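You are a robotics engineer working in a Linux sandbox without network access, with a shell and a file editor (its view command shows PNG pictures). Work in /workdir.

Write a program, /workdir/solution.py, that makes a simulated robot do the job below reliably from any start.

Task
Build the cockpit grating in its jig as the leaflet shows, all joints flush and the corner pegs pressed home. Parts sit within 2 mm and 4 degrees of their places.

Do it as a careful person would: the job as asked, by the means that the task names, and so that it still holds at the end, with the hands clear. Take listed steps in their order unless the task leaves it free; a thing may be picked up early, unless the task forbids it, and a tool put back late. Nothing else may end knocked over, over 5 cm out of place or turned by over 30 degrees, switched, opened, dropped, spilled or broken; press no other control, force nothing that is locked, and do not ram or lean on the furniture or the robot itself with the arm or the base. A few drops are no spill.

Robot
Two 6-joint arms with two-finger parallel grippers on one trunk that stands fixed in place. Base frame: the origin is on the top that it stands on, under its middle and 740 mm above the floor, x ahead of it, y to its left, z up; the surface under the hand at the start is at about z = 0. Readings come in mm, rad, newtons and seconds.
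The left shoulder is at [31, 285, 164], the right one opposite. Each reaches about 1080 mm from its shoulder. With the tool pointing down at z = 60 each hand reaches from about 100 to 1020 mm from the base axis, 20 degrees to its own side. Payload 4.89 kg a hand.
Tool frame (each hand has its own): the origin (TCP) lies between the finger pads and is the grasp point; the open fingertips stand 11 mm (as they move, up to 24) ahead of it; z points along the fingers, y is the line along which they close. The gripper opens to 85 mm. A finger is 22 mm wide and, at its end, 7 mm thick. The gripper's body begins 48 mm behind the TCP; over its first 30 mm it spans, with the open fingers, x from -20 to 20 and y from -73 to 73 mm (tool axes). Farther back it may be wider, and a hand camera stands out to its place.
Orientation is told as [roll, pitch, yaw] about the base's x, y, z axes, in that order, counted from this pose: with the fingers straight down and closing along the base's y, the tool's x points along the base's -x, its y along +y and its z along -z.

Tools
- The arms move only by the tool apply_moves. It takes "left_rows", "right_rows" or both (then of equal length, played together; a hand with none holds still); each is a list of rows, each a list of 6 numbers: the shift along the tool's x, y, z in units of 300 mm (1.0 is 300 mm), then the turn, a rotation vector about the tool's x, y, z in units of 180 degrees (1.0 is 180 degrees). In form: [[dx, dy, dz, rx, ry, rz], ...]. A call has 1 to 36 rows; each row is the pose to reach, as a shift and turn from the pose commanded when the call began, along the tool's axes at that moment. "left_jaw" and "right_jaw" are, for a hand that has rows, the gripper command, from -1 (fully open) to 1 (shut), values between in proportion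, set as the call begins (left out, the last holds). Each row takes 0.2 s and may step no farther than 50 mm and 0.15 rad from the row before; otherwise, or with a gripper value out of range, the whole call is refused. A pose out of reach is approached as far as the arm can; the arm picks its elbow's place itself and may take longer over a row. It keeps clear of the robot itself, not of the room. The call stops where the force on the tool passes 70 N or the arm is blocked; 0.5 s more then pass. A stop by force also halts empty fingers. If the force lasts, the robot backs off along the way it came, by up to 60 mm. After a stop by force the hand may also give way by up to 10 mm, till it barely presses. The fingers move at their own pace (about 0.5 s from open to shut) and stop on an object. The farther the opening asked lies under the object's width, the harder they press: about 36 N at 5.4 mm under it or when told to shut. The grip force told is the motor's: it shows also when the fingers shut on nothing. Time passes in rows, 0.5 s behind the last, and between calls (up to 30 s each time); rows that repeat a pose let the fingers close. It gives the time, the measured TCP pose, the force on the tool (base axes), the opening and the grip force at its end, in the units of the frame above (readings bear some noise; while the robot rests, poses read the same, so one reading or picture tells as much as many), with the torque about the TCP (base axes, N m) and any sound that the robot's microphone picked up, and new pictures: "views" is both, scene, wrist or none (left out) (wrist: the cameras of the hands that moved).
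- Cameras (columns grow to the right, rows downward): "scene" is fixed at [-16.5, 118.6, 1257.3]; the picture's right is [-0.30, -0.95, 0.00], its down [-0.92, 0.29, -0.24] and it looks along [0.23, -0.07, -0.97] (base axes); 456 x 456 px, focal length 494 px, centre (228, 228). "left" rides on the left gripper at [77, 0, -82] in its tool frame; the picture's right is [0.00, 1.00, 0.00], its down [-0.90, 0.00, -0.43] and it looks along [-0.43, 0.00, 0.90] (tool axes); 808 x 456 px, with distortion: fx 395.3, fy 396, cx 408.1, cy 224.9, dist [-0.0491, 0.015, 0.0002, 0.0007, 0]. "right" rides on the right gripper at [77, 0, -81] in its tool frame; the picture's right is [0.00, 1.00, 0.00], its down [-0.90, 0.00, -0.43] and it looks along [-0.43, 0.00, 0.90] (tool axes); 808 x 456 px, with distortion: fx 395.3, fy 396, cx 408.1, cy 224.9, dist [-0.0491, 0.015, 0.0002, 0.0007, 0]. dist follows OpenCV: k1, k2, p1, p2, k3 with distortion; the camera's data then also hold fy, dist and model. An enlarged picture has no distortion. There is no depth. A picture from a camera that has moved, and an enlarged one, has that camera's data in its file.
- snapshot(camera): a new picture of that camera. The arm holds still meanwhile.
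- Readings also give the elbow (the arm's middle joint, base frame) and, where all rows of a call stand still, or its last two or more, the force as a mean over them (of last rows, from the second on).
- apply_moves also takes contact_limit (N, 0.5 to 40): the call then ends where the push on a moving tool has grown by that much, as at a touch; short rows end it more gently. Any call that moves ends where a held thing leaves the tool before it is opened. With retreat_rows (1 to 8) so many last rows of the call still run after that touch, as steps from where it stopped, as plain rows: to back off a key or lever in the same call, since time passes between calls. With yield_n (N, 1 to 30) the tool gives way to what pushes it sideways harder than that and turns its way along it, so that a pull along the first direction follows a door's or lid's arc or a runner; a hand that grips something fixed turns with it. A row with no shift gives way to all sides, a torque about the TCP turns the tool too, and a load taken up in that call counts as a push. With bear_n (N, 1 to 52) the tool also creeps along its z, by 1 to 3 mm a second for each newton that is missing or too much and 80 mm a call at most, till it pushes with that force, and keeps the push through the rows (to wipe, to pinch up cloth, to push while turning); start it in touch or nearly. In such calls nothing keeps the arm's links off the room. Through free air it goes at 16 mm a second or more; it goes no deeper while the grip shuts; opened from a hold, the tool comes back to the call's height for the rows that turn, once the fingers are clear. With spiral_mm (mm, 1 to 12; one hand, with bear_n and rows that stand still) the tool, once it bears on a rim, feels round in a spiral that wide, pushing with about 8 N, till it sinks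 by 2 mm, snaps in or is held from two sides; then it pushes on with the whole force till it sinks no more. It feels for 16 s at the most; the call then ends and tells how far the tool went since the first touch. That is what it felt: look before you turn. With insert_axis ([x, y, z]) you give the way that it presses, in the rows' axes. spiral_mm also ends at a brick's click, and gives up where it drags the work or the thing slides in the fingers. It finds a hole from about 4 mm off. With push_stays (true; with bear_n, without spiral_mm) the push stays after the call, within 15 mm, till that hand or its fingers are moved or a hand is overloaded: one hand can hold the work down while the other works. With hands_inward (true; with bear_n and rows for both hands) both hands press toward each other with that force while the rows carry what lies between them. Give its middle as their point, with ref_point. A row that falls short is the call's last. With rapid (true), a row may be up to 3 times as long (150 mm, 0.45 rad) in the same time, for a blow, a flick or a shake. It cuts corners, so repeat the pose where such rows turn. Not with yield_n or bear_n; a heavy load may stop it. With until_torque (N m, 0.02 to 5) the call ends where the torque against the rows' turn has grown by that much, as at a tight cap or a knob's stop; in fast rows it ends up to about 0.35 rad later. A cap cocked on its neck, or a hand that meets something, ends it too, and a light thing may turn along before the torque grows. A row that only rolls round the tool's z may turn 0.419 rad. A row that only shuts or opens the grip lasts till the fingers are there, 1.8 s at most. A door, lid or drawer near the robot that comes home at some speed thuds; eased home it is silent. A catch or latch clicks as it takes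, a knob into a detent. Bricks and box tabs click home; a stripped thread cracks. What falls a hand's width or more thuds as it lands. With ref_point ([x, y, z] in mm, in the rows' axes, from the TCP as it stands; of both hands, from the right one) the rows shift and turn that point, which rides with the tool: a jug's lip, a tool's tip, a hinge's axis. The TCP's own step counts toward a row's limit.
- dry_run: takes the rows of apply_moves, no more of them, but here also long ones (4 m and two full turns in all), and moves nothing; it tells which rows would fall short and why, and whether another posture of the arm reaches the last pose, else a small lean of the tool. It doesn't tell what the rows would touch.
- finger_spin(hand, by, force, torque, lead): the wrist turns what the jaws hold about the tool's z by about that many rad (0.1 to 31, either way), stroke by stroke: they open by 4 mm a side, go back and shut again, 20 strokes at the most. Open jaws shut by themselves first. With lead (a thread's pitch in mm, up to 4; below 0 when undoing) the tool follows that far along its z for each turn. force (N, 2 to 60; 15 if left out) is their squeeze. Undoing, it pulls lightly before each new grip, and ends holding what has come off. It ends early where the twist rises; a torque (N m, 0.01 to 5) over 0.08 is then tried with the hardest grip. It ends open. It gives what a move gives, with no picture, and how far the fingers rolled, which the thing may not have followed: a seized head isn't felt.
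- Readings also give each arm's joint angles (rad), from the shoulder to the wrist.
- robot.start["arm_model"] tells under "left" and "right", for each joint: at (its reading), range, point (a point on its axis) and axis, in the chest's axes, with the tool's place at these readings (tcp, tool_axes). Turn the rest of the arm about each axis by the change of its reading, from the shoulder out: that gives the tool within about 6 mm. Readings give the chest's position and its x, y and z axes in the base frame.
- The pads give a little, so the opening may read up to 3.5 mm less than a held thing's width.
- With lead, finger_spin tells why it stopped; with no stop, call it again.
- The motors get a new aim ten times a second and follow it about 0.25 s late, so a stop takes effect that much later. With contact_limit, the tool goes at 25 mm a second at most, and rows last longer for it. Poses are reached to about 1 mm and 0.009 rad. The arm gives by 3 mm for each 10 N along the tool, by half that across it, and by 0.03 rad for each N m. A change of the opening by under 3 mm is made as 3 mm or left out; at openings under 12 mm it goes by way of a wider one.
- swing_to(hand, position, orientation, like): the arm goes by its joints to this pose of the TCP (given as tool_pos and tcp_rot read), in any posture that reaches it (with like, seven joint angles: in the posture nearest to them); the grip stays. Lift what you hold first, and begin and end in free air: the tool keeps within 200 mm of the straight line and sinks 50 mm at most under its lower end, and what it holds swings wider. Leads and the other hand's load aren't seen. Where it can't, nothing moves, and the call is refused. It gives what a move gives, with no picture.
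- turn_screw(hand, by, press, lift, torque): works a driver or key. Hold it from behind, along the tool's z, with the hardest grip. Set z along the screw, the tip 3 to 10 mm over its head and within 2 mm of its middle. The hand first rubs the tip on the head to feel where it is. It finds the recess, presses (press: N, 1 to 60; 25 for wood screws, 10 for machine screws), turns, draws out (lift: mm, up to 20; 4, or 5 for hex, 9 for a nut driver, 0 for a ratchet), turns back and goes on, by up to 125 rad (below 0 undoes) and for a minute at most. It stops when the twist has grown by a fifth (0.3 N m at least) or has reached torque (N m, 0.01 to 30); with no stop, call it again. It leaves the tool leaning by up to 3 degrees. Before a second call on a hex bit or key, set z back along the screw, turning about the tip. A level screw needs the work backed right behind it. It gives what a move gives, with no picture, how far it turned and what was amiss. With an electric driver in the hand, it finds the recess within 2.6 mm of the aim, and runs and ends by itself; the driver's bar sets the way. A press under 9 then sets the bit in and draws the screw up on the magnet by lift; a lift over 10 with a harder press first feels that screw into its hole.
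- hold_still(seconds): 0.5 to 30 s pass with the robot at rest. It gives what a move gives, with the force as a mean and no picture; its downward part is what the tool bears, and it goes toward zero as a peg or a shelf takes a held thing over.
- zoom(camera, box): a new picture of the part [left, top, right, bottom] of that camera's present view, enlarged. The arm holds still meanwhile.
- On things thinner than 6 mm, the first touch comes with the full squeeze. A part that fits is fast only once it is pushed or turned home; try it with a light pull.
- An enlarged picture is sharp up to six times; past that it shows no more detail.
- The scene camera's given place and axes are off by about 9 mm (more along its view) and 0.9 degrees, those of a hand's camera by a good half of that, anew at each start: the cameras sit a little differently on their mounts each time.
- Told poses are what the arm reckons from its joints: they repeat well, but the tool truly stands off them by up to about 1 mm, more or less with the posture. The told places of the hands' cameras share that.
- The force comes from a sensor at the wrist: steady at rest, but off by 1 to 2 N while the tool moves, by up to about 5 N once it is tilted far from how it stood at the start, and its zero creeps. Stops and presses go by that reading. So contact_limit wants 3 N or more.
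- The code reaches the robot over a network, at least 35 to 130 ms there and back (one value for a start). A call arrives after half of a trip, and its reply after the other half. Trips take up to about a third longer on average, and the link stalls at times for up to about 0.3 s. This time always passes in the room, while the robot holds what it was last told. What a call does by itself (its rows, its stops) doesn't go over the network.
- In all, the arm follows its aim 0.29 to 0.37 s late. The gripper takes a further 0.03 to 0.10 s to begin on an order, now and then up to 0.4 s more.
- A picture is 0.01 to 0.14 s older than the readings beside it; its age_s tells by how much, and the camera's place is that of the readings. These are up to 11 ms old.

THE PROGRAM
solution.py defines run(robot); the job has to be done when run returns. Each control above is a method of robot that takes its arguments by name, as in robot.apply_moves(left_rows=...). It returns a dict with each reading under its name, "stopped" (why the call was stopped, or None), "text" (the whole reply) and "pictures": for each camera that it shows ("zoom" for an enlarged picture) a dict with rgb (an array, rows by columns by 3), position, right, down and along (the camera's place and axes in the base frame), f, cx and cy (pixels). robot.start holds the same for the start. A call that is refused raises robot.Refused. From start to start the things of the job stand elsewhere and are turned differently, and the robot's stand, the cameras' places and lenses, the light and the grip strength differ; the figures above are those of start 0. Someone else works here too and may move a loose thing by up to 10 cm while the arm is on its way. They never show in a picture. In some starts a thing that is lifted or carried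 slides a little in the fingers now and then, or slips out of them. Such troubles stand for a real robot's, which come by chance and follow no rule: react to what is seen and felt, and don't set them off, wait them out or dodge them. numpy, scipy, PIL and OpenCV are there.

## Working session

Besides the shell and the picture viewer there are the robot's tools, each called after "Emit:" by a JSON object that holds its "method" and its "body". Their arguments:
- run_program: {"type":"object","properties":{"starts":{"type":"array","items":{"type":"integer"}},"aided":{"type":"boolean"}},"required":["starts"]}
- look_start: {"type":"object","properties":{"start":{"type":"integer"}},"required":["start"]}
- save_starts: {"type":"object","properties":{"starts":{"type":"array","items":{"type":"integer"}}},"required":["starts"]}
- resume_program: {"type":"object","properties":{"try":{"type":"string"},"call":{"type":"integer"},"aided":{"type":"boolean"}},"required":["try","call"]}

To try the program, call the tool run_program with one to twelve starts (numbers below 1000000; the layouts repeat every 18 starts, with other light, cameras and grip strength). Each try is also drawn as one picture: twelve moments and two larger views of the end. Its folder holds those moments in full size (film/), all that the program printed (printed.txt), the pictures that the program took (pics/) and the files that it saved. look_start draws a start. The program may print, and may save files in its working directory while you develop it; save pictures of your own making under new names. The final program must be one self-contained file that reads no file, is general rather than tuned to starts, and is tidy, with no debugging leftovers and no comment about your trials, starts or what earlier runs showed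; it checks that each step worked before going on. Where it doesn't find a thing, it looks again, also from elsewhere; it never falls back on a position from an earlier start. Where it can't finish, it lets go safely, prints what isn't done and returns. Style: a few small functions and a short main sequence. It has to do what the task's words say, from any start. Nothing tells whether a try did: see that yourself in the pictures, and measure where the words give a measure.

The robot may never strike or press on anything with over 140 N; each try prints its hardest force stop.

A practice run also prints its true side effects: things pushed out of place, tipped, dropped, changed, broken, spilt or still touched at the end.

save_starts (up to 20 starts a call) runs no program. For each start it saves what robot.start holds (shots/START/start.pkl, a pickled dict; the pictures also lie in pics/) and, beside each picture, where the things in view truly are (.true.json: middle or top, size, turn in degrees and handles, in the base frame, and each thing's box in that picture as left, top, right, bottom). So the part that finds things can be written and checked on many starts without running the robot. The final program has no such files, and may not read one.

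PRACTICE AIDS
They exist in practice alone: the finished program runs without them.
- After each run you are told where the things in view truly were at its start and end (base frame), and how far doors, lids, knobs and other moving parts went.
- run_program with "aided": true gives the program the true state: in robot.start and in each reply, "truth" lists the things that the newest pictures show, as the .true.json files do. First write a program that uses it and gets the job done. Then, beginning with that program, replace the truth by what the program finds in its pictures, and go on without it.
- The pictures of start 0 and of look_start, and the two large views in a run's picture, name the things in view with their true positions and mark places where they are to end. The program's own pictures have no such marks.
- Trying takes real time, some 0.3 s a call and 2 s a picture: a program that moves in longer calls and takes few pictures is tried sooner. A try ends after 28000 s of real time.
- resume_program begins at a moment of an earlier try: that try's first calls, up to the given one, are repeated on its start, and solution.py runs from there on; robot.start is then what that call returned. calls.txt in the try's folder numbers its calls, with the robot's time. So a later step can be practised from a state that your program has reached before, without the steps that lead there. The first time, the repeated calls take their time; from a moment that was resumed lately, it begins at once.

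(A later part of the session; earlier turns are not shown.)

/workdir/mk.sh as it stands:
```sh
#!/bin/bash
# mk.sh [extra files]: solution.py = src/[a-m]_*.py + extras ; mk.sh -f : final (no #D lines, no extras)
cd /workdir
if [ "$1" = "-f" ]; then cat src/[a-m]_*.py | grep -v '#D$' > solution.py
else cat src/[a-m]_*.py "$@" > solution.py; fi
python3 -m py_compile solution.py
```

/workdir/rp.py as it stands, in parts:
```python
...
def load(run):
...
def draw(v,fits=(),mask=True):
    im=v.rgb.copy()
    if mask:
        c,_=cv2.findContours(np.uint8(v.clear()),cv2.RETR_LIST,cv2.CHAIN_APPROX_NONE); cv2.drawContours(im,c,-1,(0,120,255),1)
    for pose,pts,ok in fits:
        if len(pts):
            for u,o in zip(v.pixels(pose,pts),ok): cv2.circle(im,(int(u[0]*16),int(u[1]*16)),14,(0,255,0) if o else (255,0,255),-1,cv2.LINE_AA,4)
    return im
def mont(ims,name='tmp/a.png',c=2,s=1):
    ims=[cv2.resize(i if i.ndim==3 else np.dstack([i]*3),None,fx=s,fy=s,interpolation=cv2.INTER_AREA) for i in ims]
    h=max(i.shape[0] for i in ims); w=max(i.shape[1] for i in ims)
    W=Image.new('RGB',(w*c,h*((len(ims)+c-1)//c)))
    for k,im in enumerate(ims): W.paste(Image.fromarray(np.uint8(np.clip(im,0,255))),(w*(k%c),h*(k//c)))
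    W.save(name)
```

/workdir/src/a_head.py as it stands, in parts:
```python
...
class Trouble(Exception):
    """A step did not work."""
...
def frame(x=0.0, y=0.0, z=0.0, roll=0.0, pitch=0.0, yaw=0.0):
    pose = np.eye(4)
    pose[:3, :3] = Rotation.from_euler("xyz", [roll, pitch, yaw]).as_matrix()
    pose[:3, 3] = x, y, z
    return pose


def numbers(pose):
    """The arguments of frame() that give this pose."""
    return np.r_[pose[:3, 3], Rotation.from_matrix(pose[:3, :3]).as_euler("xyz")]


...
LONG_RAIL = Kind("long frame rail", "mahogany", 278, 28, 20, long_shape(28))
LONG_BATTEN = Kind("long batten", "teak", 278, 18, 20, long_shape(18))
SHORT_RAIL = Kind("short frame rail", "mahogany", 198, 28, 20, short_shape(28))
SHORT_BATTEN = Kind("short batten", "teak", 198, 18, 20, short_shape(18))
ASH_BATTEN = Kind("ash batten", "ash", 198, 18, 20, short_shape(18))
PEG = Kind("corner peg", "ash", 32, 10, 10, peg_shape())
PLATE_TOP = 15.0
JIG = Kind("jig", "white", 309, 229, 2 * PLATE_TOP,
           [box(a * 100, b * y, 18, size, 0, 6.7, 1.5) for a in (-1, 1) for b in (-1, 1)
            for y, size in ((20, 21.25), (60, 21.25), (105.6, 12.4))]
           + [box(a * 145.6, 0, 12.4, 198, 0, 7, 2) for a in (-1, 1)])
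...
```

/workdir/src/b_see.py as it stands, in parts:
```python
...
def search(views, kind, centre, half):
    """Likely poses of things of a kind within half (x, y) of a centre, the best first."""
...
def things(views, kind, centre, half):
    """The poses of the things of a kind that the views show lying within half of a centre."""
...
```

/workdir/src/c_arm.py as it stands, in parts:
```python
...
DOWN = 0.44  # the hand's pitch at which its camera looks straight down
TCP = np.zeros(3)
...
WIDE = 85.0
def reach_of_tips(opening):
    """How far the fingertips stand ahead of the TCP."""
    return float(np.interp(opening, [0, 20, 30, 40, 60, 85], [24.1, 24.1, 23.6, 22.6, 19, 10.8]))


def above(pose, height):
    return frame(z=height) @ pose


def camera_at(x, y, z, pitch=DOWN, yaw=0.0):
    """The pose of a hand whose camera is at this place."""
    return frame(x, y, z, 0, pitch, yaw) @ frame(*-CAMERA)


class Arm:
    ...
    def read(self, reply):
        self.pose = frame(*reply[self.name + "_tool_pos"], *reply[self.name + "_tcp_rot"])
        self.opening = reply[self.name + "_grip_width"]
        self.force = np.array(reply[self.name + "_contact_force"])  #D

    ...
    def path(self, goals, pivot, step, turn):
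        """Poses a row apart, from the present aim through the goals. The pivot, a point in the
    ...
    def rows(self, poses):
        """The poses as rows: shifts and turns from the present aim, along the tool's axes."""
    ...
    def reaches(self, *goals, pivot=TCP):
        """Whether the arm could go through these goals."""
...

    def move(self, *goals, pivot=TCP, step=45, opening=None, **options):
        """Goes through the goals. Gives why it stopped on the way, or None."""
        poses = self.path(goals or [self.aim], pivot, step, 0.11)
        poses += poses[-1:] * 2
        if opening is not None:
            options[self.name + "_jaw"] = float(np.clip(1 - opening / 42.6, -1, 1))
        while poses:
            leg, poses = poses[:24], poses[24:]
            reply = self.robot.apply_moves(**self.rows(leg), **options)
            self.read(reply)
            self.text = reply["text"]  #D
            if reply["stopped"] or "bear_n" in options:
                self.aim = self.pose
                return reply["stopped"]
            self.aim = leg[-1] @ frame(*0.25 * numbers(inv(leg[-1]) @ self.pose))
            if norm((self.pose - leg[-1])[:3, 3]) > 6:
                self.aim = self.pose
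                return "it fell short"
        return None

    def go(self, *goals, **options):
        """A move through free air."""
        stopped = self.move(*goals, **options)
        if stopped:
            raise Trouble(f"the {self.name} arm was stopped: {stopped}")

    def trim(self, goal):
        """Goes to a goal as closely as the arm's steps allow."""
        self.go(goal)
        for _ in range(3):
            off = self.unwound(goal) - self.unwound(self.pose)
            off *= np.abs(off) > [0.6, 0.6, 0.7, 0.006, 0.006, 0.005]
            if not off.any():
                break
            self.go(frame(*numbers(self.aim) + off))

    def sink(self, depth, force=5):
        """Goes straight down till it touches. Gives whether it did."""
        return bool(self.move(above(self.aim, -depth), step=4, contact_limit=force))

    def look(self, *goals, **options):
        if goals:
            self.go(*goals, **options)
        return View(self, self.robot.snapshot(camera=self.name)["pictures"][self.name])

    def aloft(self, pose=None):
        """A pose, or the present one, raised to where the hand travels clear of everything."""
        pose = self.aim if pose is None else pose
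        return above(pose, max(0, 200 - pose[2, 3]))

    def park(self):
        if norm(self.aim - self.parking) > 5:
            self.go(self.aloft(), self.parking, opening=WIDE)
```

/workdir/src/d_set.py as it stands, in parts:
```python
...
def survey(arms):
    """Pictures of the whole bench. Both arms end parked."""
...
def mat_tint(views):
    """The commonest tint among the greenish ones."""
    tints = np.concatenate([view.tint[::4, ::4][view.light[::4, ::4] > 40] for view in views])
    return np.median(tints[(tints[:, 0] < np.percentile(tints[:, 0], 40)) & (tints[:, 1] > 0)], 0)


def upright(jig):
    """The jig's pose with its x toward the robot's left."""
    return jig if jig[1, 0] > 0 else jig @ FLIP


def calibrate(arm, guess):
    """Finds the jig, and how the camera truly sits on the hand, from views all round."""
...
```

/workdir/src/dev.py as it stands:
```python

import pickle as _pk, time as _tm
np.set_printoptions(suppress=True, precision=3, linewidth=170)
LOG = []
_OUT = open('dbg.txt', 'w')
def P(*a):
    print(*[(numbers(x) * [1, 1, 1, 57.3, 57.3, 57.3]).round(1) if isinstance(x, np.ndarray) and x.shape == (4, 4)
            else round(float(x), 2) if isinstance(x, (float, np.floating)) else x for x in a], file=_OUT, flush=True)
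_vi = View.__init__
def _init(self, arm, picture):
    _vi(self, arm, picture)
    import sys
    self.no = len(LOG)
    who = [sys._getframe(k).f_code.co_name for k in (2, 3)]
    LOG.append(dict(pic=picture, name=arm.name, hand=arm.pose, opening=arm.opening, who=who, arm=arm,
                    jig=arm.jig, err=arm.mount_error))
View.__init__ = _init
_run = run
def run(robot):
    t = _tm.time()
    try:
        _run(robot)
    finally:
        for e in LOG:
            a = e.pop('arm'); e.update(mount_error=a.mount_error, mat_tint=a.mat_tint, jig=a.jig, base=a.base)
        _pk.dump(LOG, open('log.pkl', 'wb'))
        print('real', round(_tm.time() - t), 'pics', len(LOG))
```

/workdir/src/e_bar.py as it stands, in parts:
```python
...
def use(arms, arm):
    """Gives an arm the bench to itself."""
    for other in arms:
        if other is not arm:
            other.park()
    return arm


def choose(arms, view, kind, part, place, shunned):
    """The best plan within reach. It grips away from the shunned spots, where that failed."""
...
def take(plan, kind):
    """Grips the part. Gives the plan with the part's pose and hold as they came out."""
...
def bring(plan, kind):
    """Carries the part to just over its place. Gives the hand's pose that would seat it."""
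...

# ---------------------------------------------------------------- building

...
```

```bash
cd /workdir && python3 - <<'E'
s=open('src/e_bar.py').read()
i=s.index("# ---------------------------------------------------------------- building")
head=s[:i]
open('src/e_bar.py','w').write(head.rstrip()+"\n")
E
cat > src/f_job.py <<'E'


# ---------------------------------------------------------------- building

def lay(plan, kind):
    """Sets a bar into its slot and lets it go."""
    arm, seat = plan.arm, bring(plan, kind)
    arm.go(above(seat, 24))
    arm.trim(above(seat, 13 if kind.length < 200 else 10))
    P(" above", inv(seat) @ arm.pose)  #D
    t = arm.sink(14)
    P(" laid", t, inv(seat) @ arm.pose, arm.force)  #D
    arm.go(opening=kind.width + 7)
    arm.go(above(arm.aim, 35))


def stick(plan, kind):
    """Starts a peg in its hole and lets it go."""
    arm, seat = plan.arm, bring(plan, kind)
    arm.trim(above(seat, 23))
    P(" above", seat[:3, 3] - arm.pose[:3, 3], inv(seat) @ arm.pose)  #D
    t = arm.sink(11, 8)
    P(" stuck", t, arm.pose[:3, 3] - seat[:3, 3], arm.force)  #D
    arm.look()  #D
    arm.go(opening=kind.width + 10)
    arm.go(above(arm.aim, 45))


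def press(arm, kind, place):
    """Presses a part home with the shut fingers."""
    yaw = numbers(arm.aim)[5]
    for x in ((0,) if kind is PEG else (20, -100, 100) if kind.length > 200 else (0, -75, 75)):
        spot = (arm.jig @ place @ frame(x, 0, 32 if kind is PEG else 20))[:3, 3]
        top = frame(*spot, yaw=yaw) @ frame(z=reach_of_tips(0))
        arm.go(above(top, 18), opening=0)
        if kind is PEG:  #D
            for f in (4, 10, 20, 30): arm.sink(24, f); P("  peg", f, arm.pose[2, 3] - top[2, 3], arm.text[-200:])  #D
        arm.sink(24, 35)
        P(" press", x, arm.pose[2, 3] - top[2, 3])  #D
        arm.go(above(top, 18))


def look_at(arm, x, y):
    """A view of a spot on the bench, from as nearly above it as the arm can get."""
    for out in (20, 80, 140, 200, 260):
        camera = min(x + out, 560)
        pose = camera_at(camera, y, 400, DOWN + np.arctan2(camera - x - 20, 400))
        if arm.reaches(arm.aloft(), pose):
            return arm.look(arm.aloft(), pose, opening=WIDE)
    raise Trouble("the hand can't get over it")


def sight(arms, kind, hint):
    """Looks from above for the part of a kind that lies nearest to a hint."""
    x, y = hint[:2, 3]
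    view = look_at(use(arms, min(arms, key=lambda a: norm(a.base - [x, y]))), x, y)
    found = things([view], kind, (x, y), (260, 260))
    if not found:
        raise Trouble("it is not where it was seen")
    return view, min(found, key=lambda pose: norm((pose - hint)[:2, 3]))


ACROSS = np.pi / 2
STEPS = ([(LONG_RAIL, frame(0, y)) for y in (-85, 85)]
         + [(LONG_BATTEN, frame(0, y)) for y in (-40, 0, 40)]
         + [(SHORT_RAIL, frame(x, yaw=ACROSS)) for x in (125, -125)]
         + [(SHORT_BATTEN, frame(x, yaw=ACROSS)) for x in (80, 0, -80)]
         + [(ASH_BATTEN, frame(x, yaw=ACROSS)) for x in (40, -40)]
         + [(PEG, frame(x, y)) for x in (125, -125) for y in (-85, 85)])


def run(robot):
    arms = [Arm(robot, "left"), Arm(robot, "right")]
    for arm in arms:
        arm.go(frame(min(arm.pose[0, 3], 500), arm.side * max(arm.side * arm.pose[1, 3], 100), 330))
    arms[1].park()
    views = survey(arms)
    for arm in arms:
        arm.mat_tint = mat_tint([v for v in views if v.arm is arm])
    jigs = search(views, JIG, (380, 0), (300, 600))
    for arm in arms:
        calibrate(use(arms, arm), upright(jigs[0]) @ frame(z=PLATE_TOP))
    hints = {}
    for kind, place in STEPS:
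        if kind.name not in hints:
            hints[kind.name] = things(views, kind, (360, 0), (400, 950))
        P(kind.name, place, len(hints[kind.name]))  #D
        hint = hints[kind.name].pop(0)
        for attempt in range(4):
            plan = None
            try:
                view, hint = sight(arms, kind, hint)
                plan = take(choose(arms, view, kind, hint, place, []), kind)
                (stick if kind is PEG else lay)(plan, kind)
                press(plan.arm, kind, place)
                break
            except Trouble as trouble:
                P("TROUBLE", trouble, plan and plan.arm.pose @ plan.held, plan and plan.arm.text)  #D
                print(kind.name, trouble)
                if plan:
                    hint = plan.arm.pose @ plan.held
                    plan.arm.look()
        else:
            return
    plan.arm.look(plan.arm.aloft(), camera_at(*plan.arm.jig[:2, 3] + [30, 0], 300), opening=WIDE)
E
./mk.sh src/dev.py && echo ok
```

```text
ok
```

Emit:
{"method": "run_program", "body": {"starts": [0]}}

```text
start 0: the program ran to its end; ended at 131 s after 76 calls; force stops 0; side effects: none; picture: runs/016_start0/film.png
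truly, at the start (base frame, mm): long frame rail middle [436.0, 243.0, 10.0], turned -1.0 degrees; long frame rail middle [424.0, 316.0, 10.0], turned 177.0 degrees; long batten middle [334.0, 369.0, 10.0], turned 2.0 degrees; long batten middle [365.0, 440.0, 10.0], turned 5.0 degrees; short frame rail middle [217.0, 53.0, 10.0], turned -89.0 degrees; short frame rail middle [336.0, -141.0, 10.0], turned -3.0 degrees; short batten middle [551.0, -37.0, 10.0], turned 87.0 degrees; ash batten middle [327.0, -219.0, 10.0], turned 17.0 degrees; short batten middle [96.0, -146.0, 10.0], turned 53.0 degrees; ash batten middle [259.0, -442.0, 10.0], turned 39.0 degrees; short batten middle [449.0, -441.0, 10.0], turned 37.0 degrees; corner peg middle [341.0, -296.0, 5.0], turned 104.0 degrees; corner peg middle [589.0, -209.0, 5.0], turned 51.0 degrees; corner peg middle [632.0, -248.0, 5.0], turned -88.0 degrees; corner peg middle [625.0, -289.0, 5.0], turned -132.0 degrees; leaflet middle [699.0, 74.0, 133.0], turned -93.0 degrees
truly, at the end (base frame, mm): long frame rail middle [436.0, 243.0, 10.0], turned -1.0 degrees; long frame rail middle [480.0, 50.0, 25.0], turned 90.0 degrees; long batten middle [334.0, 369.0, 10.0], turned 2.0 degrees; long batten middle [365.0, 440.0, 10.0], turned 5.0 degrees; long batten middle [274.0, 573.0, 10.0], turned -144.0 degrees; short frame rail middle [217.0, 53.0, 10.0], turned -89.0 degrees; short frame rail middle [336.0, -141.0, 10.0], turned -3.0 degrees; short batten middle [551.0, -37.0, 10.0], turned 87.0 degrees; ash batten middle [327.0, -219.0, 10.0], turned 17.0 degrees; short batten middle [96.0, -146.0, 10.0], turned 53.0 degrees; ash batten middle [259.0, -442.0, 10.0], turned 39.0 degrees; short batten middle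 [449.0, -441.0, 10.0], turned 37.0 degrees; corner peg middle [341.0, -296.0, 5.0], turned 104.0 degrees; corner peg middle [589.0, -209.0, 5.0], turned 51.0 degrees; corner peg middle [632.0, -248.0, 5.0], turned -88.0 degrees; corner peg middle [625.0, -289.0, 5.0], turned -132.0 degrees
long frame rail the left arm was stopped: it fell short
long frame rail it is not where it was seen
long frame rail it is not where it was seen
long frame rail it is not where it was seen
real 59 pics 23
```

```bash
cd /workdir && cat runs/016_start0/dbg.txt | cut -c1-630;  cat > t.py <<'E'
from rp import *
V=load(16)
mont([draw(v) for v in V[-4:]],s=.75)
E
python3 t.py
```

```text
cal left 4 [3.1 2.  5.1] [394.11  50.52  15.13   1.57] 0.49
cal right 4 [ 2.6  3.7 -9.8] [394.59  49.24  14.99   1.57] 0.4
long frame rail [  0. -85.   0.   0.   0.   0.] 2
 plan left [423.2 316.6   0.    0.    0.   -3.3] 71.0 crowd 0.0 slot yaw -1.57
 hover [ 0.7  0.2  1.1  0.   0.  -0. ] 1.0
 sunk False [-0.4 -0.   0.4  0.1  0.1 -0. ]
 grip 28.1 [-0.1  0.1  0. ]
 inhand [ 0.3 -0.7  0.2  0.   0.3 -0. ] 0.96 True 28.1
 above [-0.1 -0.5  9.3  0.1  0.1 -0.1]
 laid True [ 0.1 -0.2  0.7  0.1  0.3 -0. ] [0.3 0.3 0.9]
 press 20 -0.33
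 press -100 -0.53
 press 100 -0.33
TROUBLE the left arm was stopped: it fell short [479.2  80.4  42.3   0.    0.  -90. ] time: 121.8
left_tool_pos: [479.2, 151.1, 70.5]
left_tcp_rot: [0.0, -0.002, -1.571]
left_contact_force: [0.3, 0.2, -0.3]
left_mean force: [0.21, 0.33, -0.21]
left_moment: [-0.03, 0.07, 0.01]
left_grip_width: 0.0
left_grip_force: 27.0
left_joint angles: [0.298, 0.218, 0.0, 2.1, 2.32, 1.569, -1.272]
left_elbow: [145.8, 386.0, 578.9]
right_tool_pos: [363.6, -680.1, 293.7]
right_tcp_rot: [-0.002, 0.436, 0.0]
right_contact_force: [-0.9, 0.9, 1.3]
right_mean force: [-0.81, 0.84, 1.31]
right_moment: [-0.14, -0.16, 0.09]
right_grip_width: 85.3
right_grip_force: 0.1
right_joint angles: [-0.852, -0.052, 0.0, 1.742, 1.393, 1.895, -0.803]
right_elbow: [50.8, -399.0, 587.9]
left joints allow a turn about the tool's z of: [1.745, -4.189]
chest position: [0.0, 0.0, 164.1]
chest axes: [[1.0, 0.0, 0.0], [0.0, 1.0, 0.0], [0.0, 0.0, 1.0]]
TROUBLE it is not where it was seen None None
TROUBLE it is not where it was seen None None
TROUBLE it is not where it was seen None None
```

View /workdir/tmp/a.png

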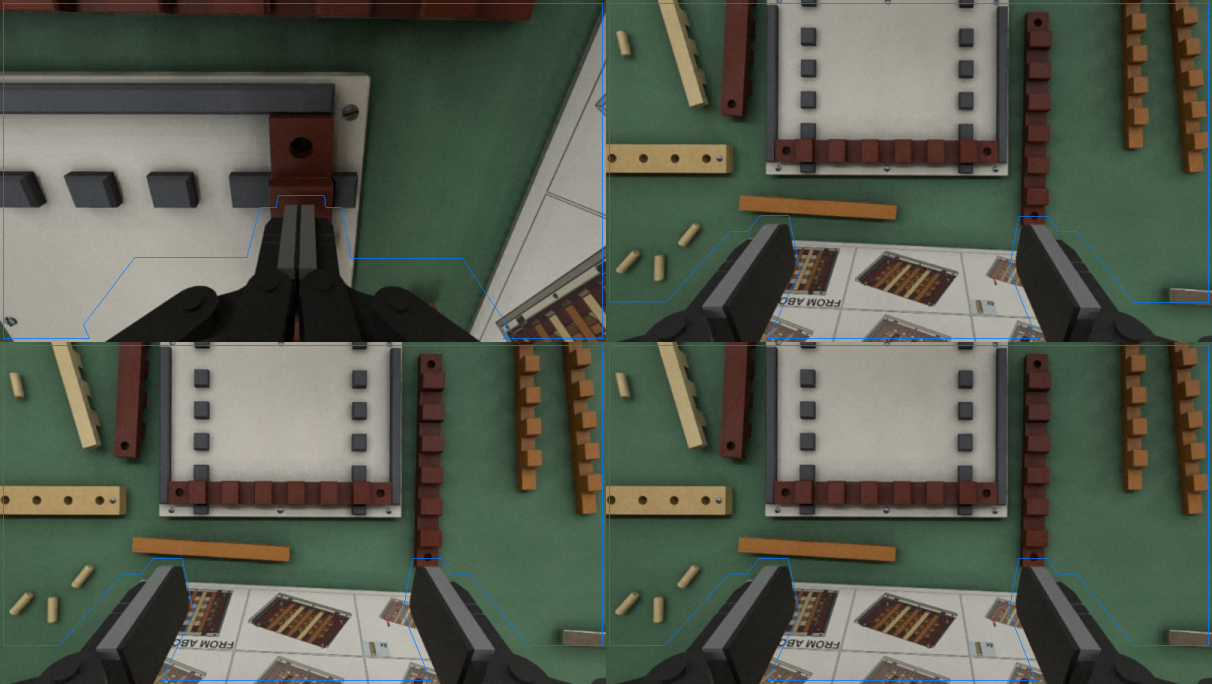

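```bash
cd /workdir && python3 - <<'E'
s=open('src/c_arm.py').read()
old=s[s.index("    def move(self"):s.index("    def trim(self")]
new='''    def play(self, poses, **options):
        """One call of rows. Gives why it was stopped, or None."""
        reply = self.robot.apply_moves(**self.rows(poses), **options)
        self.read(reply)
        self.text = reply["text"]  #D
        lag = numbers(inv(poses[-1]) @ self.pose)
        self.aim = poses[-1] @ frame(*lag / 4) if norm(lag) < 2.5 else self.pose
        if reply["stopped"]:
            self.aim = self.pose
        return reply["stopped"]

    def go(self, *goals, pivot=TCP, step=45, opening=None):
        """Goes through the goals in free air, and sets the fingers as it begins."""
        goals = goals or [self.aim]
        jaw = {} if opening is None else {self.name + "_jaw": max(-1.0, 1 - opening / 42.6)}
        poses = self.path(goals, pivot, step, 0.11) + [goals[-1]] * 2
        for first in range(0, len(poses), 24):
            leg = poses[first:first + 24]
            stopped = self.play(leg, **jaw)
            if not stopped and 2.5 < norm((self.pose - leg[-1])[:3, 3]) < 15:
                stopped = self.play(leg[-1:] * 3)
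            if stopped or norm((self.pose - leg[-1])[:3, 3]) > 5:
                raise Trouble(f"the {self.name} arm was held up: {stopped or 'out of reach'}")

'''
s=s.replace(old,new)
old=s[s.index("    def sink(self"):s.index("    def look(self")]
new='''    def sink(self, depth, force=5):
        """Goes straight down till it touches. Gives whether it did."""
        poses = self.path([above(self.aim, -depth)], TCP, max(4, depth / 30), 0.11)
        return bool(self.play(poses + poses[-1:] * 2, contact_limit=force))

    def bear(self, force, rows=10, **options):
        """Presses straight down with this force."""
        down = self.aim[2, :3] * [1, -1, 1]
        return self.play([self.aim] * rows, bear_n=force, insert_axis=down.tolist(), **options)

'''
s=s.replace(old,new)
open('src/c_arm.py','w').write(s)
s=open('src/f_job.py').read()
s=s.replace('''            for f in (4, 10, 20, 30): arm.sink(24, f); P("  peg", f, arm.pose[2, 3] - top[2, 3], arm.text[-200:])  #D
        arm.sink(24, 35)''','''            arm.sink(24, 4); P("  peg", arm.pose[2, 3] - top[2, 3])  #D
            for f in (10, 20, 35): arm.play([arm.aim] * 10, bear_n=f); P("  peg", f, arm.pose[2, 3] - top[2, 3], arm.force, arm.text[:100], arm.text[-100:])  #D
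        arm.sink(24, 8)''')
open('src/f_job.py','w').write(s)
E
./mk.sh src/dev.py && echo ok
```

```text
ok
```

Emit:
{"method": "run_program", "body": {"starts": [0]}}

```text
start 0: the program ran to its end; ended at 894 s after 519 calls; force stops 0; side effects: none; picture: runs/017_start0/film.png
truly, at the start (base frame, mm): long frame rail middle [436.0, 243.0, 10.0], turned -1.0 degrees; long frame rail middle [424.0, 316.0, 10.0], turned 177.0 degrees; long batten middle [334.0, 369.0, 10.0], turned 2.0 degrees; long batten middle [365.0, 440.0, 10.0], turned 5.0 degrees; short frame rail middle [217.0, 53.0, 10.0], turned -89.0 degrees; short frame rail middle [336.0, -141.0, 10.0], turned -3.0 degrees; short batten middle [551.0, -37.0, 10.0], turned 87.0 degrees; ash batten middle [327.0, -219.0, 10.0], turned 17.0 degrees; short batten middle [96.0, -146.0, 10.0], turned 53.0 degrees; ash batten middle [259.0, -442.0, 10.0], turned 39.0 degrees; short batten middle [449.0, -441.0, 10.0], turned 37.0 degrees; corner peg middle [341.0, -296.0, 5.0], turned 104.0 degrees; corner peg middle [589.0, -209.0, 5.0], turned 51.0 degrees; corner peg middle [632.0, -248.0, 5.0], turned -88.0 degrees; corner peg middle [625.0, -289.0, 5.0], turned -132.0 degrees; leaflet middle [699.0, 74.0, 133.0], turned -93.0 degrees
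truly, at the end (base frame, mm): long frame rail middle [310.0, 50.0, 25.0], turned -90.0 degrees; long frame rail middle [480.0, 50.0, 25.0], turned 90.0 degrees; long batten middle [395.0, 50.0, 25.0], turned -90.0 degrees; long batten middle [435.0, 50.0, 25.0], turned -90.0 degrees; long batten middle [355.0, 50.0, 25.0], turned 90.0 degrees; short frame rail middle [395.0, -75.0, 25.0], turned 0.0 degrees; short frame rail middle [395.0, 175.0, 25.0], turned 0.0 degrees; short batten middle [395.0, 130.0, 25.0], turned 180.0 degrees; ash batten middle [395.0, 10.0, 25.0], turned 0.0 degrees; short batten middle [395.0, -30.0, 25.0], turned 0.0 degrees; ash batten middle [395.0, 90.0, 25.0], turned 0.0 degrees; short batten middle [395.0, 50.0, 25.0], turned 0.0 degrees; corner peg middle [480.0, -75.0, 33.0], turned 75.0 degrees; corner peg middle [480.0, 174.0, 42.0], turned -77.0 degrees; corner peg middle [310.0, -75.0, 33.0], turned 102.0 degrees; corner peg middle [310.0, 175.0, 33.0], turned -85.0 degrees
real 401 pics 69
```

```bash
cd /workdir && sed -n '/^corner peg/,$p' runs/017_start0/dbg.txt | grep -v "^left_\|^right_\|^chest\|^left j\|^right j" | cut -c1-200; grep -c . runs/017_start0/dbg.txt; grep "laid\|TROUBLE" runs/017_start0/dbg.txt; cat > t.py <<'E'
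from rp import *
V=load(17)
print([(i,v.who[0]) for i,v in enumerate(V)][-18:])
mont([draw(v) for v in V[-16:-13]+V[-4:-1]],s=1)
E
python3 t.py
```

```text
corner peg [125. -85.   0.   0.   0.   0.] 4
  dry right : row 10, 11, 12 (row 10: joint 3 at its end (1 is at the shoulder); short by 31.0 mm and 0.209 rad; no clear posture reach
  dry right : row 11 (row 11: the arm would meet the other arm; short by 18.0 mm and 0.14 rad; another posture of the arm reaches the l
  dry right : row 11, 12 (row 11: the arm would meet the other arm; short by 76.0 mm and 0.349 rad; another posture of the arm reaches 
  dry right : row 11, 12, 13 (row 11: joint 3 at its end (1 is at the shoulder); short by 20.0 mm and 0.087 rad; no clear posture reach
 plan left [ 588.3 -210.1    0.     0.     0.   -41.7] 0.46 crowd 0.0 slot yaw -1.57
 hover [ 0.5  1.  -1.2  0.   0.   3.2] 1.0
 sunk False [-0.4  0.4 -0.   0.1  0.1  0.2]
 grip 10.1 [-0.4 -0.6 -0.2]
 inhand [-0.3 -0.8 -0.1  0.   0.2 -0.1] 1.0 False 10.1
 above [ -0.513   0.563 -22.716] [-20.5   0.6   9.9  -0.   -0.2   0.3]
 stuck False [-0.387 -0.363 12.116] [ 1.8 -0.1  1.1]
  peg 13.27
  peg 10 11.67 [-0.3  0.8  9.4] time: 705.0
  peg 20 10.17 [-1.2  3.5 19.3] time: 707.8
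  peg 35 8.77 [-3.1  4.5 34.9] time: 710.5
 press 0 8.47
corner peg [125.  85.   0.   0.   0.   0.] 3
  dry right : row 10, 11, 12 (row 10: joint 3 at its end (1 is at the shoulder); short by 34.0 mm and 0.175 rad; no clear posture reach
  dry right : row 11, 12, 13 (row 11: the arm would meet the other arm; short by 20.0 mm and 0.14 rad; no clear posture reaches the las
  dry right : row 11, 12, 13 (row 11: the arm would meet the other arm; short by 84.0 mm and 0.332 rad; no clear posture reaches the la
  dry right : row 11, 12, 13 (row 11: joint 3 at its end (1 is at the shoulder); short by 22.0 mm and 0.07 rad; no clear posture reache
 plan left [ 624.1 -289.5    0.     0.     0.   -41.4] 0.46 crowd 0.0 slot yaw -1.57
 hover [ 0.4  0.8 -1.1  0.   0.  -0.5] 0.94
 sunk False [-0.5  0.1 -0.3 -0.  -0.2  0.1]
 grip 10.1 [ 0.  -0.8 -0.1]
 inhand [-0.2 -0.8  0.1  0.  -0.3 -0.1] 0.75 False 10.1
 above [  0.191   0.572 -22.658] [-20.5  -0.2   9.6   0.4   0.    0.1]
 stuck True [ 0.009 -0.672 17.058] [1.4 0.  0.7]
  peg 7.67
  peg 10 5.67 [ 0.7  0.4 11.1] time: 768.7
  peg 20 0.87 [ 0.4 -0.1 19.1] time: 771.5
heard: snap
  peg 35 0.27 [-0.2  1.6 35.2] time: 774.2
 press 0 1.47
corner peg [-125.  -85.    0.    0.    0.    0.] 2
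  dry right : row 4, 5, 6 (row 4: the arm would meet the robot's body; short by 100.0 mm and 0.0 rad; another posture of the arm reache
  dry right : row 4, 5, 6 (row 4: the arm would meet the robot's body; short by 100.0 mm and 0.0 rad; another posture of the arm reache
 plan right [ 339.5 -296.3    0.     0.     0.  -167.8] 0.46 crowd 0.0 slot yaw 1.57
 hover [-0.7  0.3 -0.3  0.   0.   0.5] 1.0
 sunk False [ 0.2  0.5 -0.2 -0.  -0.1  0.3]
 grip 10.1 [-0.5  0.7  1.5]
 inhand [-0.3  0.6  0.3 -0.  -1.3  0.1] 1.0 False 10.1
 above [ -0.124   0.327 -23.299] [-21.6  -0.2   8.7  -0.   -0.3   0. ]
 stuck False [ 0.224  0.173 12.399] [-1.  -0.4 -1.2]
  peg 7.68
  peg 10 5.98 [0.5 0.1 9.5] time: 830.4
  peg 20 1.18 [-0.5 -0.5 19.7] time: 833.1
heard: snap
  peg 35 0.68 [-1.6 -0.8 33.5] time: 835.9
 press 0 1.88
corner peg [-125.   85.    0.    0.    0.    0.] 1
 plan right [ 631.8 -249.1    0.     0.     0.    -0.7] 0.46 crowd 0.0 slot yaw 1.57
 hover [ 1.   0.2 -1.1  0.   0.  -0.2] 1.0
 sunk False [-0.   0.2 -0.4 -0.1  0.1 -0.2]
 grip 10.1 [ 1.3 -0.7 -0.3]
 inhand [-0.   0.9  0.3 -0.  -1.   0.2] 0.75 False 10.1
 above [ -0.477   0.274 -22.684] [-21.   -0.5   8.7  -0.3   0.1  -0.2]
 stuck True [ 0.177 -0.174 18.184] [ 0.3 -1.3 -0.9]
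  peg 8.78
  peg 10 5.88 [ 0.4 -0.2  9.9] time: 881.4
  peg 20 1.38 [-1.1 -1.3 18.9] time: 884.1
heard: snap
  peg 35 0.28 [-4.2 -3.6 32.9] time: 886.8
 press 0 1.68
261
 laid True [-0.   0.5  0.9 -0.1  0.2 -0.3] [ 0.2 -0.5  0.5]
 laid True [-0.1  0.   0.4 -0.  -0.  -0.2] [-0.2  0.   0.7]
 laid True [-0.4 -0.2  0.1 -0.4 -0.   0.1] [-0.1  0.   0.3]
 laid True [-0.3  0.2 -0.2 -0.   0.2 -0.1] [ 0.1 -0.2  0.9]
 laid True [ 0.1 -0.1 -0.3 -0.   0.2 -0.1] [-0.1  0.5  1.7]
 laid True [ 0.2 -0.3  5.7 -0.2 -0.1 -0.1] [0.7 0.2 1. ]
 laid True [-0.   0.1  5.4  0.2  0.  -0. ] [ 0.6 -0.3  1.2]
 laid True [ 0.7  0.3  5.8  0.1 -0.2  0.1] [0.4 0.  1. ]
 laid True [ 0.5  0.3  5.7  0.  -0.2  0.2] [1.2 0.1 1.2]
 laid True [ 0.2  0.   6.8 -0.3 -0.6 -0.1] [0.9 0.1 1.3]
 laid True [ 0.7  0.3  6.3  0.1 -0.2  0.1] [0.7 0.2 1. ]
 laid True [-0.5  0.1  6.5  0.3 -0.  -0. ] [1.  0.3 1.2]
[(51, 'bring'), (52, 'look_at'), (53, 'take'), (54, 'bring'), (55, 'stick'), (56, 'look_at'), (57, 'take'), (58, 'bring'), (59, 'stick'), (60, 'look_at'), (61, 'take'), (62, 'bring'), (63, 'stick'), (64, 'look_at'), (65, 'take'), (66, 'bring'), (67, 'stick'), (68, 'run')]
```

View /workdir/tmp/a.png

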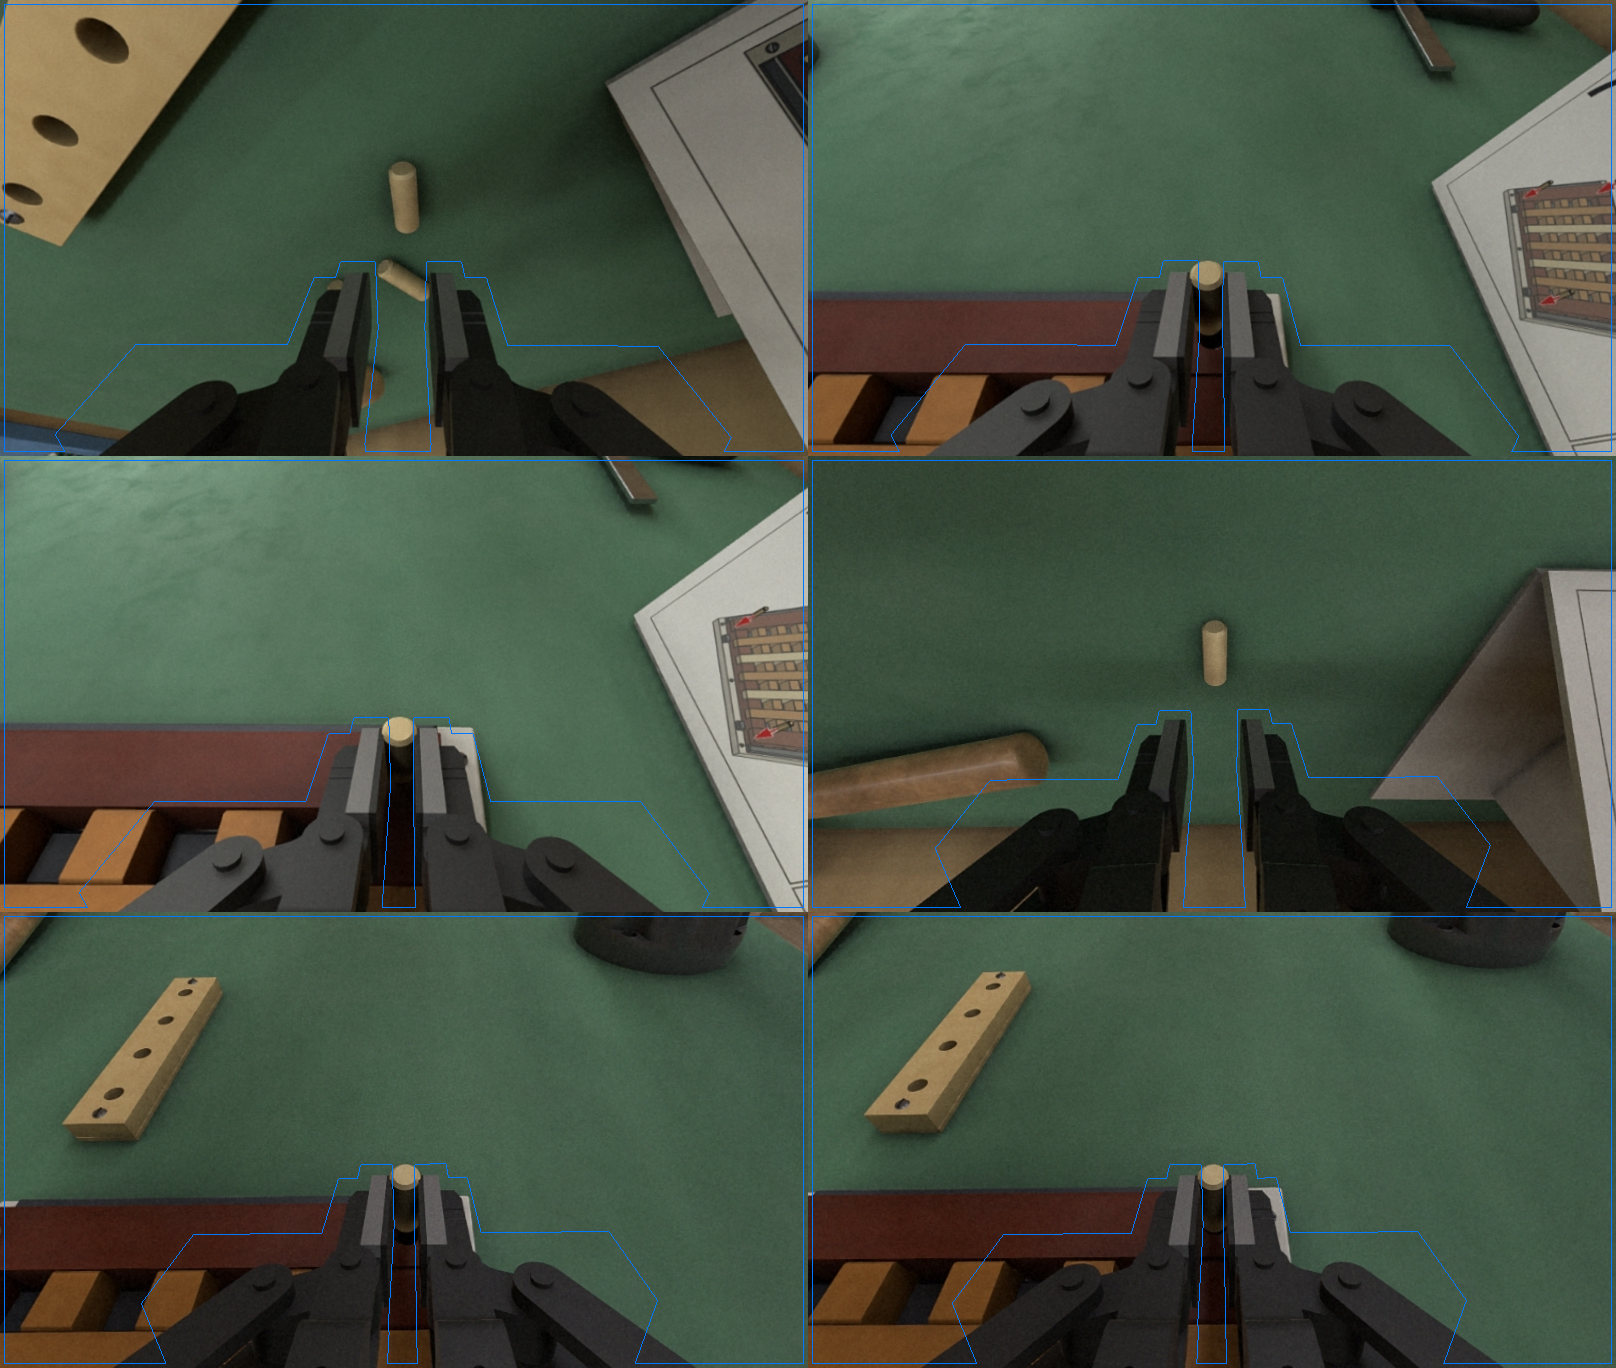

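View /workdir/runs/017_start0/film.png

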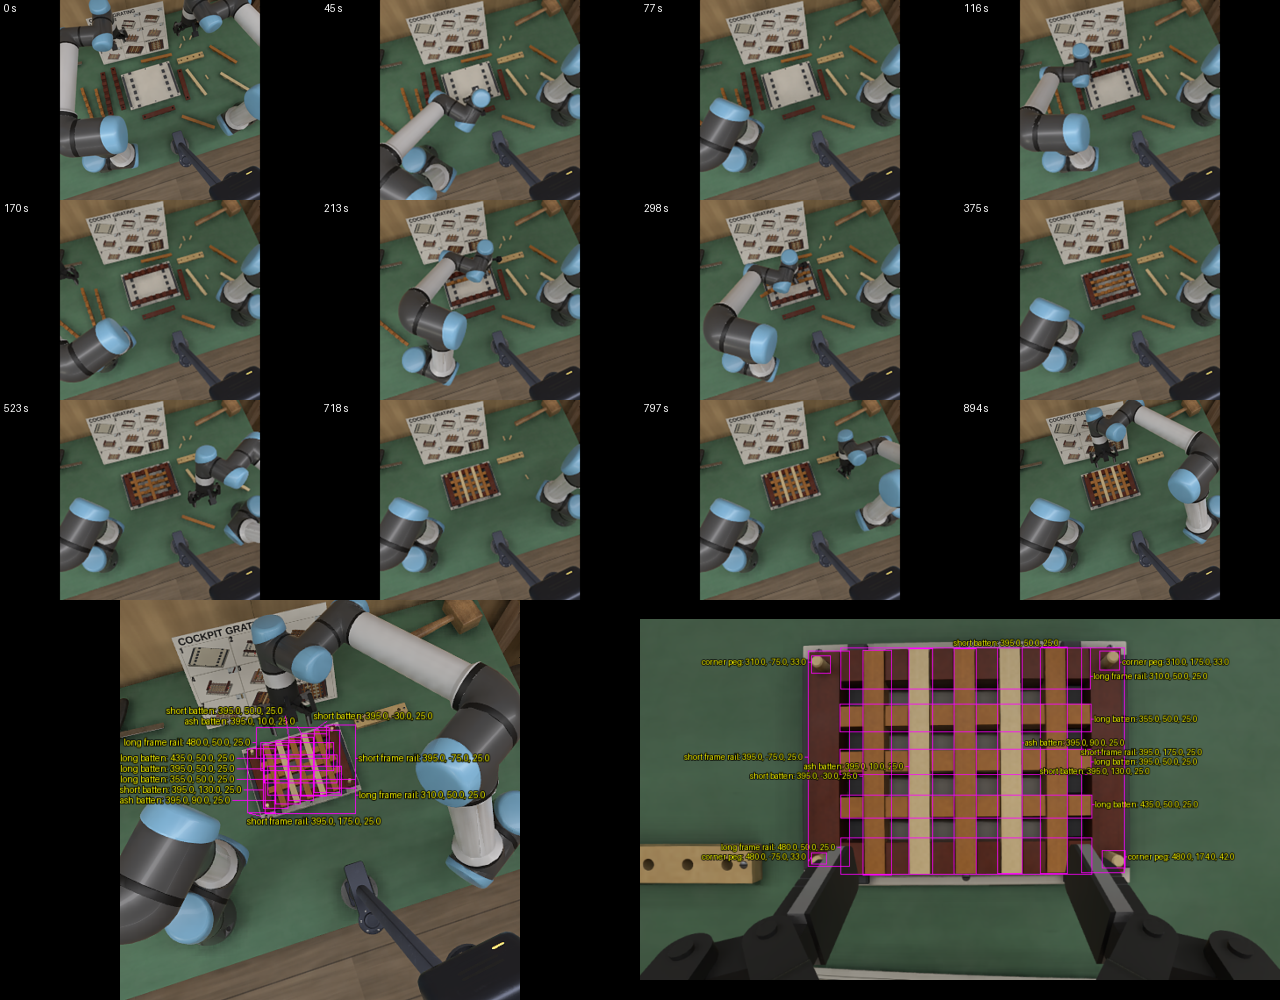

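```bash
cd /workdir
awk '$2>680 && $2<716' runs/017_start0/calls.txt | tr '\n' ';'; head -2 runs/017_start0/dbg.txt; sed -n '/peg 20 0.87/,+22p' runs/017_start0/dbg.txt | cut -c1-200
```

```text
403 684.8 s apply_moves;404 687.0 s apply_moves;405 687.1 s snapshot;406 688.5 s apply_moves;407 689.8 s apply_moves;408 691.2 s apply_moves;409 692.5 s apply_moves;410 694.3 s apply_moves;411 694.4 s snapshot;412 696.0 s apply_moves;413 697.5 s apply_moves;414 700.8 s apply_moves;415 702.3 s apply_moves;416 705.0 s apply_moves;417 707.8 s apply_moves;418 710.5 s apply_moves;419 711.8 s apply_moves;420 713.1 s apply_moves;cal left 4 [3.1 1.9 5.1] [394.09  50.57  15.13   1.57] 0.49
cal right 4 [ 2.4  3.4 -9.6] [394.44  49.23  14.92   1.57] 0.46
  peg 20 0.87 [ 0.4 -0.1 19.1] time: 771.5
left_tool_pos: [310.3, 175.0, 72.1]
left_tcp_rot: [0.007, -0.005, -1.562]
left_contact_f .0, 164.1]
chest axes: [[1.0, 0.0, 0.0002], [0.0, 1.0, 0.0001], [-0.0002, -0.0001, 1.0]]
heard: snap
  peg 35 0.27 [-0.2  1.6 35.2] time: 774.2
left_tool_pos: [311.2, 174.3, 71.5]
left_tcp_rot: [0.01, -0.005, -1.564]
left_contact_fo ion: [0.0, 0.0, 164.1]
chest axes: [[1.0, 0.0, 0.0004], [0.0, 1.0, 0.0002], [-0.0004, -0.0002, 1.0]]
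 press 0 1.47
corner peg [-125.  -85.    0.    0.    0.    0.] 2
  dry right : row 4, 5, 6 (row 4: the arm would meet the robot's body; short by 100.0 mm and 0.0 rad; another posture of the arm reache
  dry right : row 4, 5, 6 (row 4: the arm would meet the robot's body; short by 100.0 mm and 0.0 rad; another posture of the arm reache
 plan right [ 339.5 -296.3    0.     0.     0.  -167.8] 0.46 crowd 0.0 slot yaw 1.57
 hover [-0.7  0.3 -0.3  0.   0.   0.5] 1.0
 sunk False [ 0.2  0.5 -0.2 -0.  -0.1  0.3]
 grip 10.1 [-0.5  0.7  1.5]
 inhand [-0.3  0.6  0.3 -0.  -1.3  0.1] 1.0 False 10.1
 above [ -0.124   0.327 -23.299] [-21.6  -0.2   8.7  -0.   -0.3   0. ]
 stuck False [ 0.224  0.173 12.399] [-1.  -0.4 -1.2]
  peg 7.68
```

```bash
cd /workdir && cat > src/x_res.py <<'E'

def mk(robot, cal):
    robot.start.setdefault("arm_model", {"left": {"point": [[60., 420., 0]]}, "right": {"point": [[60., -420., 0]]}})
    arms = [Arm(robot, "left"), Arm(robot, "right")]
    for a in arms:
        a.mount_error, a.mat_tint, a.jig = (np.array(x) for x in cal[a.name])
    return arms
E
cat > cal.py <<'E'
import pickle,glob,sys
L=pickle.load(open(glob.glob(f'/workdir/runs/{int(sys.argv[1]):03d}_*')[0]+'/log.pkl','rb'))
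print('CAL =',{e['name']:(e['mount_error'].tolist(),e['mat_tint'].tolist(),e['jig'].tolist()) for e in L})
E
python3 cal.py 17 > tmp/cal.py
cat > tmp/x.py <<'E'
def run(robot):
    arm = mk(robot, CAL)[0]
    spot = (arm.jig @ frame(125, -85, 34))[:3, 3]
    arm.look(above(arm.aim, 40), camera_at(spot[0], spot[1] + 110, 130, -0.4, -np.pi / 2), opening=WIDE)
    arm.look(camera_at(spot[0] - 110, spot[1], 130, -0.4, 0), opening=WIDE)
    top = frame(*spot) @ frame(z=24.1)
    arm.go(above(top, 25), opening=0)
    arm.trim(above(top, 18))
    arm.sink(24, 4); P("touch", arm.pose[:3, 3] - top[:3, 3])
    for r, f in ((0, 8), (1.5, 6), (1.5, 12), (0, 30)):
        here = top.copy(); here[2, 3] = arm.aim[2, 3]
        ps = [here @ frame(r * np.cos(a), r * np.sin(a)) for a in np.arange(24) * np.pi / 6] + [here] * 2
        s = arm.play(ps, bear_n=f)
        P(r, f, s, arm.pose[:3, 3] - top[:3, 3], arm.force, 'snap' in arm.text)
    arm.go(above(top, 30))
E
./mk.sh src/x_res.py tmp/cal.py tmp/x.py src/dev.py
```

```text
(no output)
```

Emit:
{"method": "resume_program", "body": {"try": "runs/017_start0", "call": 413}}

```text
start 0: the program ran to its end; ended at 738 s after 13 calls; force stops 0; side effects: none; picture: runs/018_start0/film.png
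truly, at the start (base frame, mm): long frame rail middle [436.0, 243.0, 10.0], turned -1.0 degrees; long frame rail middle [424.0, 316.0, 10.0], turned 177.0 degrees; long batten middle [334.0, 369.0, 10.0], turned 2.0 degrees; long batten middle [365.0, 440.0, 10.0], turned 5.0 degrees; short frame rail middle [217.0, 53.0, 10.0], turned -89.0 degrees; short frame rail middle [336.0, -141.0, 10.0], turned -3.0 degrees; short batten middle [551.0, -37.0, 10.0], turned 87.0 degrees; ash batten middle [327.0, -219.0, 10.0], turned 17.0 degrees; short batten middle [96.0, -146.0, 10.0], turned 53.0 degrees; ash batten middle [259.0, -442.0, 10.0], turned 39.0 degrees; short batten middle [449.0, -441.0, 10.0], turned 37.0 degrees; corner peg middle [341.0, -296.0, 5.0], turned 104.0 degrees; corner peg middle [589.0, -209.0, 5.0], turned 51.0 degrees; corner peg middle [632.0, -248.0, 5.0], turned -88.0 degrees; corner peg middle [625.0, -289.0, 5.0], turned -132.0 degrees; leaflet middle [699.0, 74.0, 133.0], turned -93.0 degrees
truly, at the end (base frame, mm): long frame rail middle [310.0, 50.0, 25.0], turned -90.0 degrees; long frame rail middle [480.0, 50.0, 25.0], turned 90.0 degrees; long batten middle [395.0, 50.0, 25.0], turned -90.0 degrees; long batten middle [435.0, 50.0, 25.0], turned -90.0 degrees; long batten middle [355.0, 50.0, 25.0], turned 90.0 degrees; short frame rail middle [395.0, -75.0, 25.0], turned 0.0 degrees; short frame rail middle [395.0, 175.0, 25.0], turned 0.0 degrees; short batten middle [395.0, 130.0, 25.0], turned -180.0 degrees; ash batten middle [395.0, 10.0, 25.0], turned 0.0 degrees; short batten middle [395.0, -30.0, 25.0], turned 0.0 degrees; ash batten middle [395.0, 90.0, 25.0], turned 0.0 degrees; short batten middle [395.0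, 50.0, 25.0], turned 0.0 degrees; corner peg middle [341.0, -296.0, 5.0], turned 104.0 degrees; corner peg middle [546.0, 180.0, 5.0], turned -78.0 degrees; corner peg middle [632.0, -248.0, 5.0], turned -88.0 degrees; corner peg middle [625.0, -289.0, 5.0], turned -132.0 degrees
real 27 pics 2
```

```bash
cd /workdir && cat runs/018_start0/dbg.txt; cat > t.py <<'E'
from rp import *
V=load(18)
mont([draw(v) for v in V],s=1)
E
python3 t.py
```

```text
touch [ 0.232  0.521 11.069]
0 8 None [0.232 0.021 9.369] [0.2 1.9 8. ] False
1.5 6 None [-0.168 -0.079  9.269] [-0.5  1.9  6.8] False
1.5 12 None [0.232 0.321 8.369] [-0.7  3.5 10.6] False
0 30 None [1.032 2.721 1.569] [-4.2 14.7 32.2] False
```

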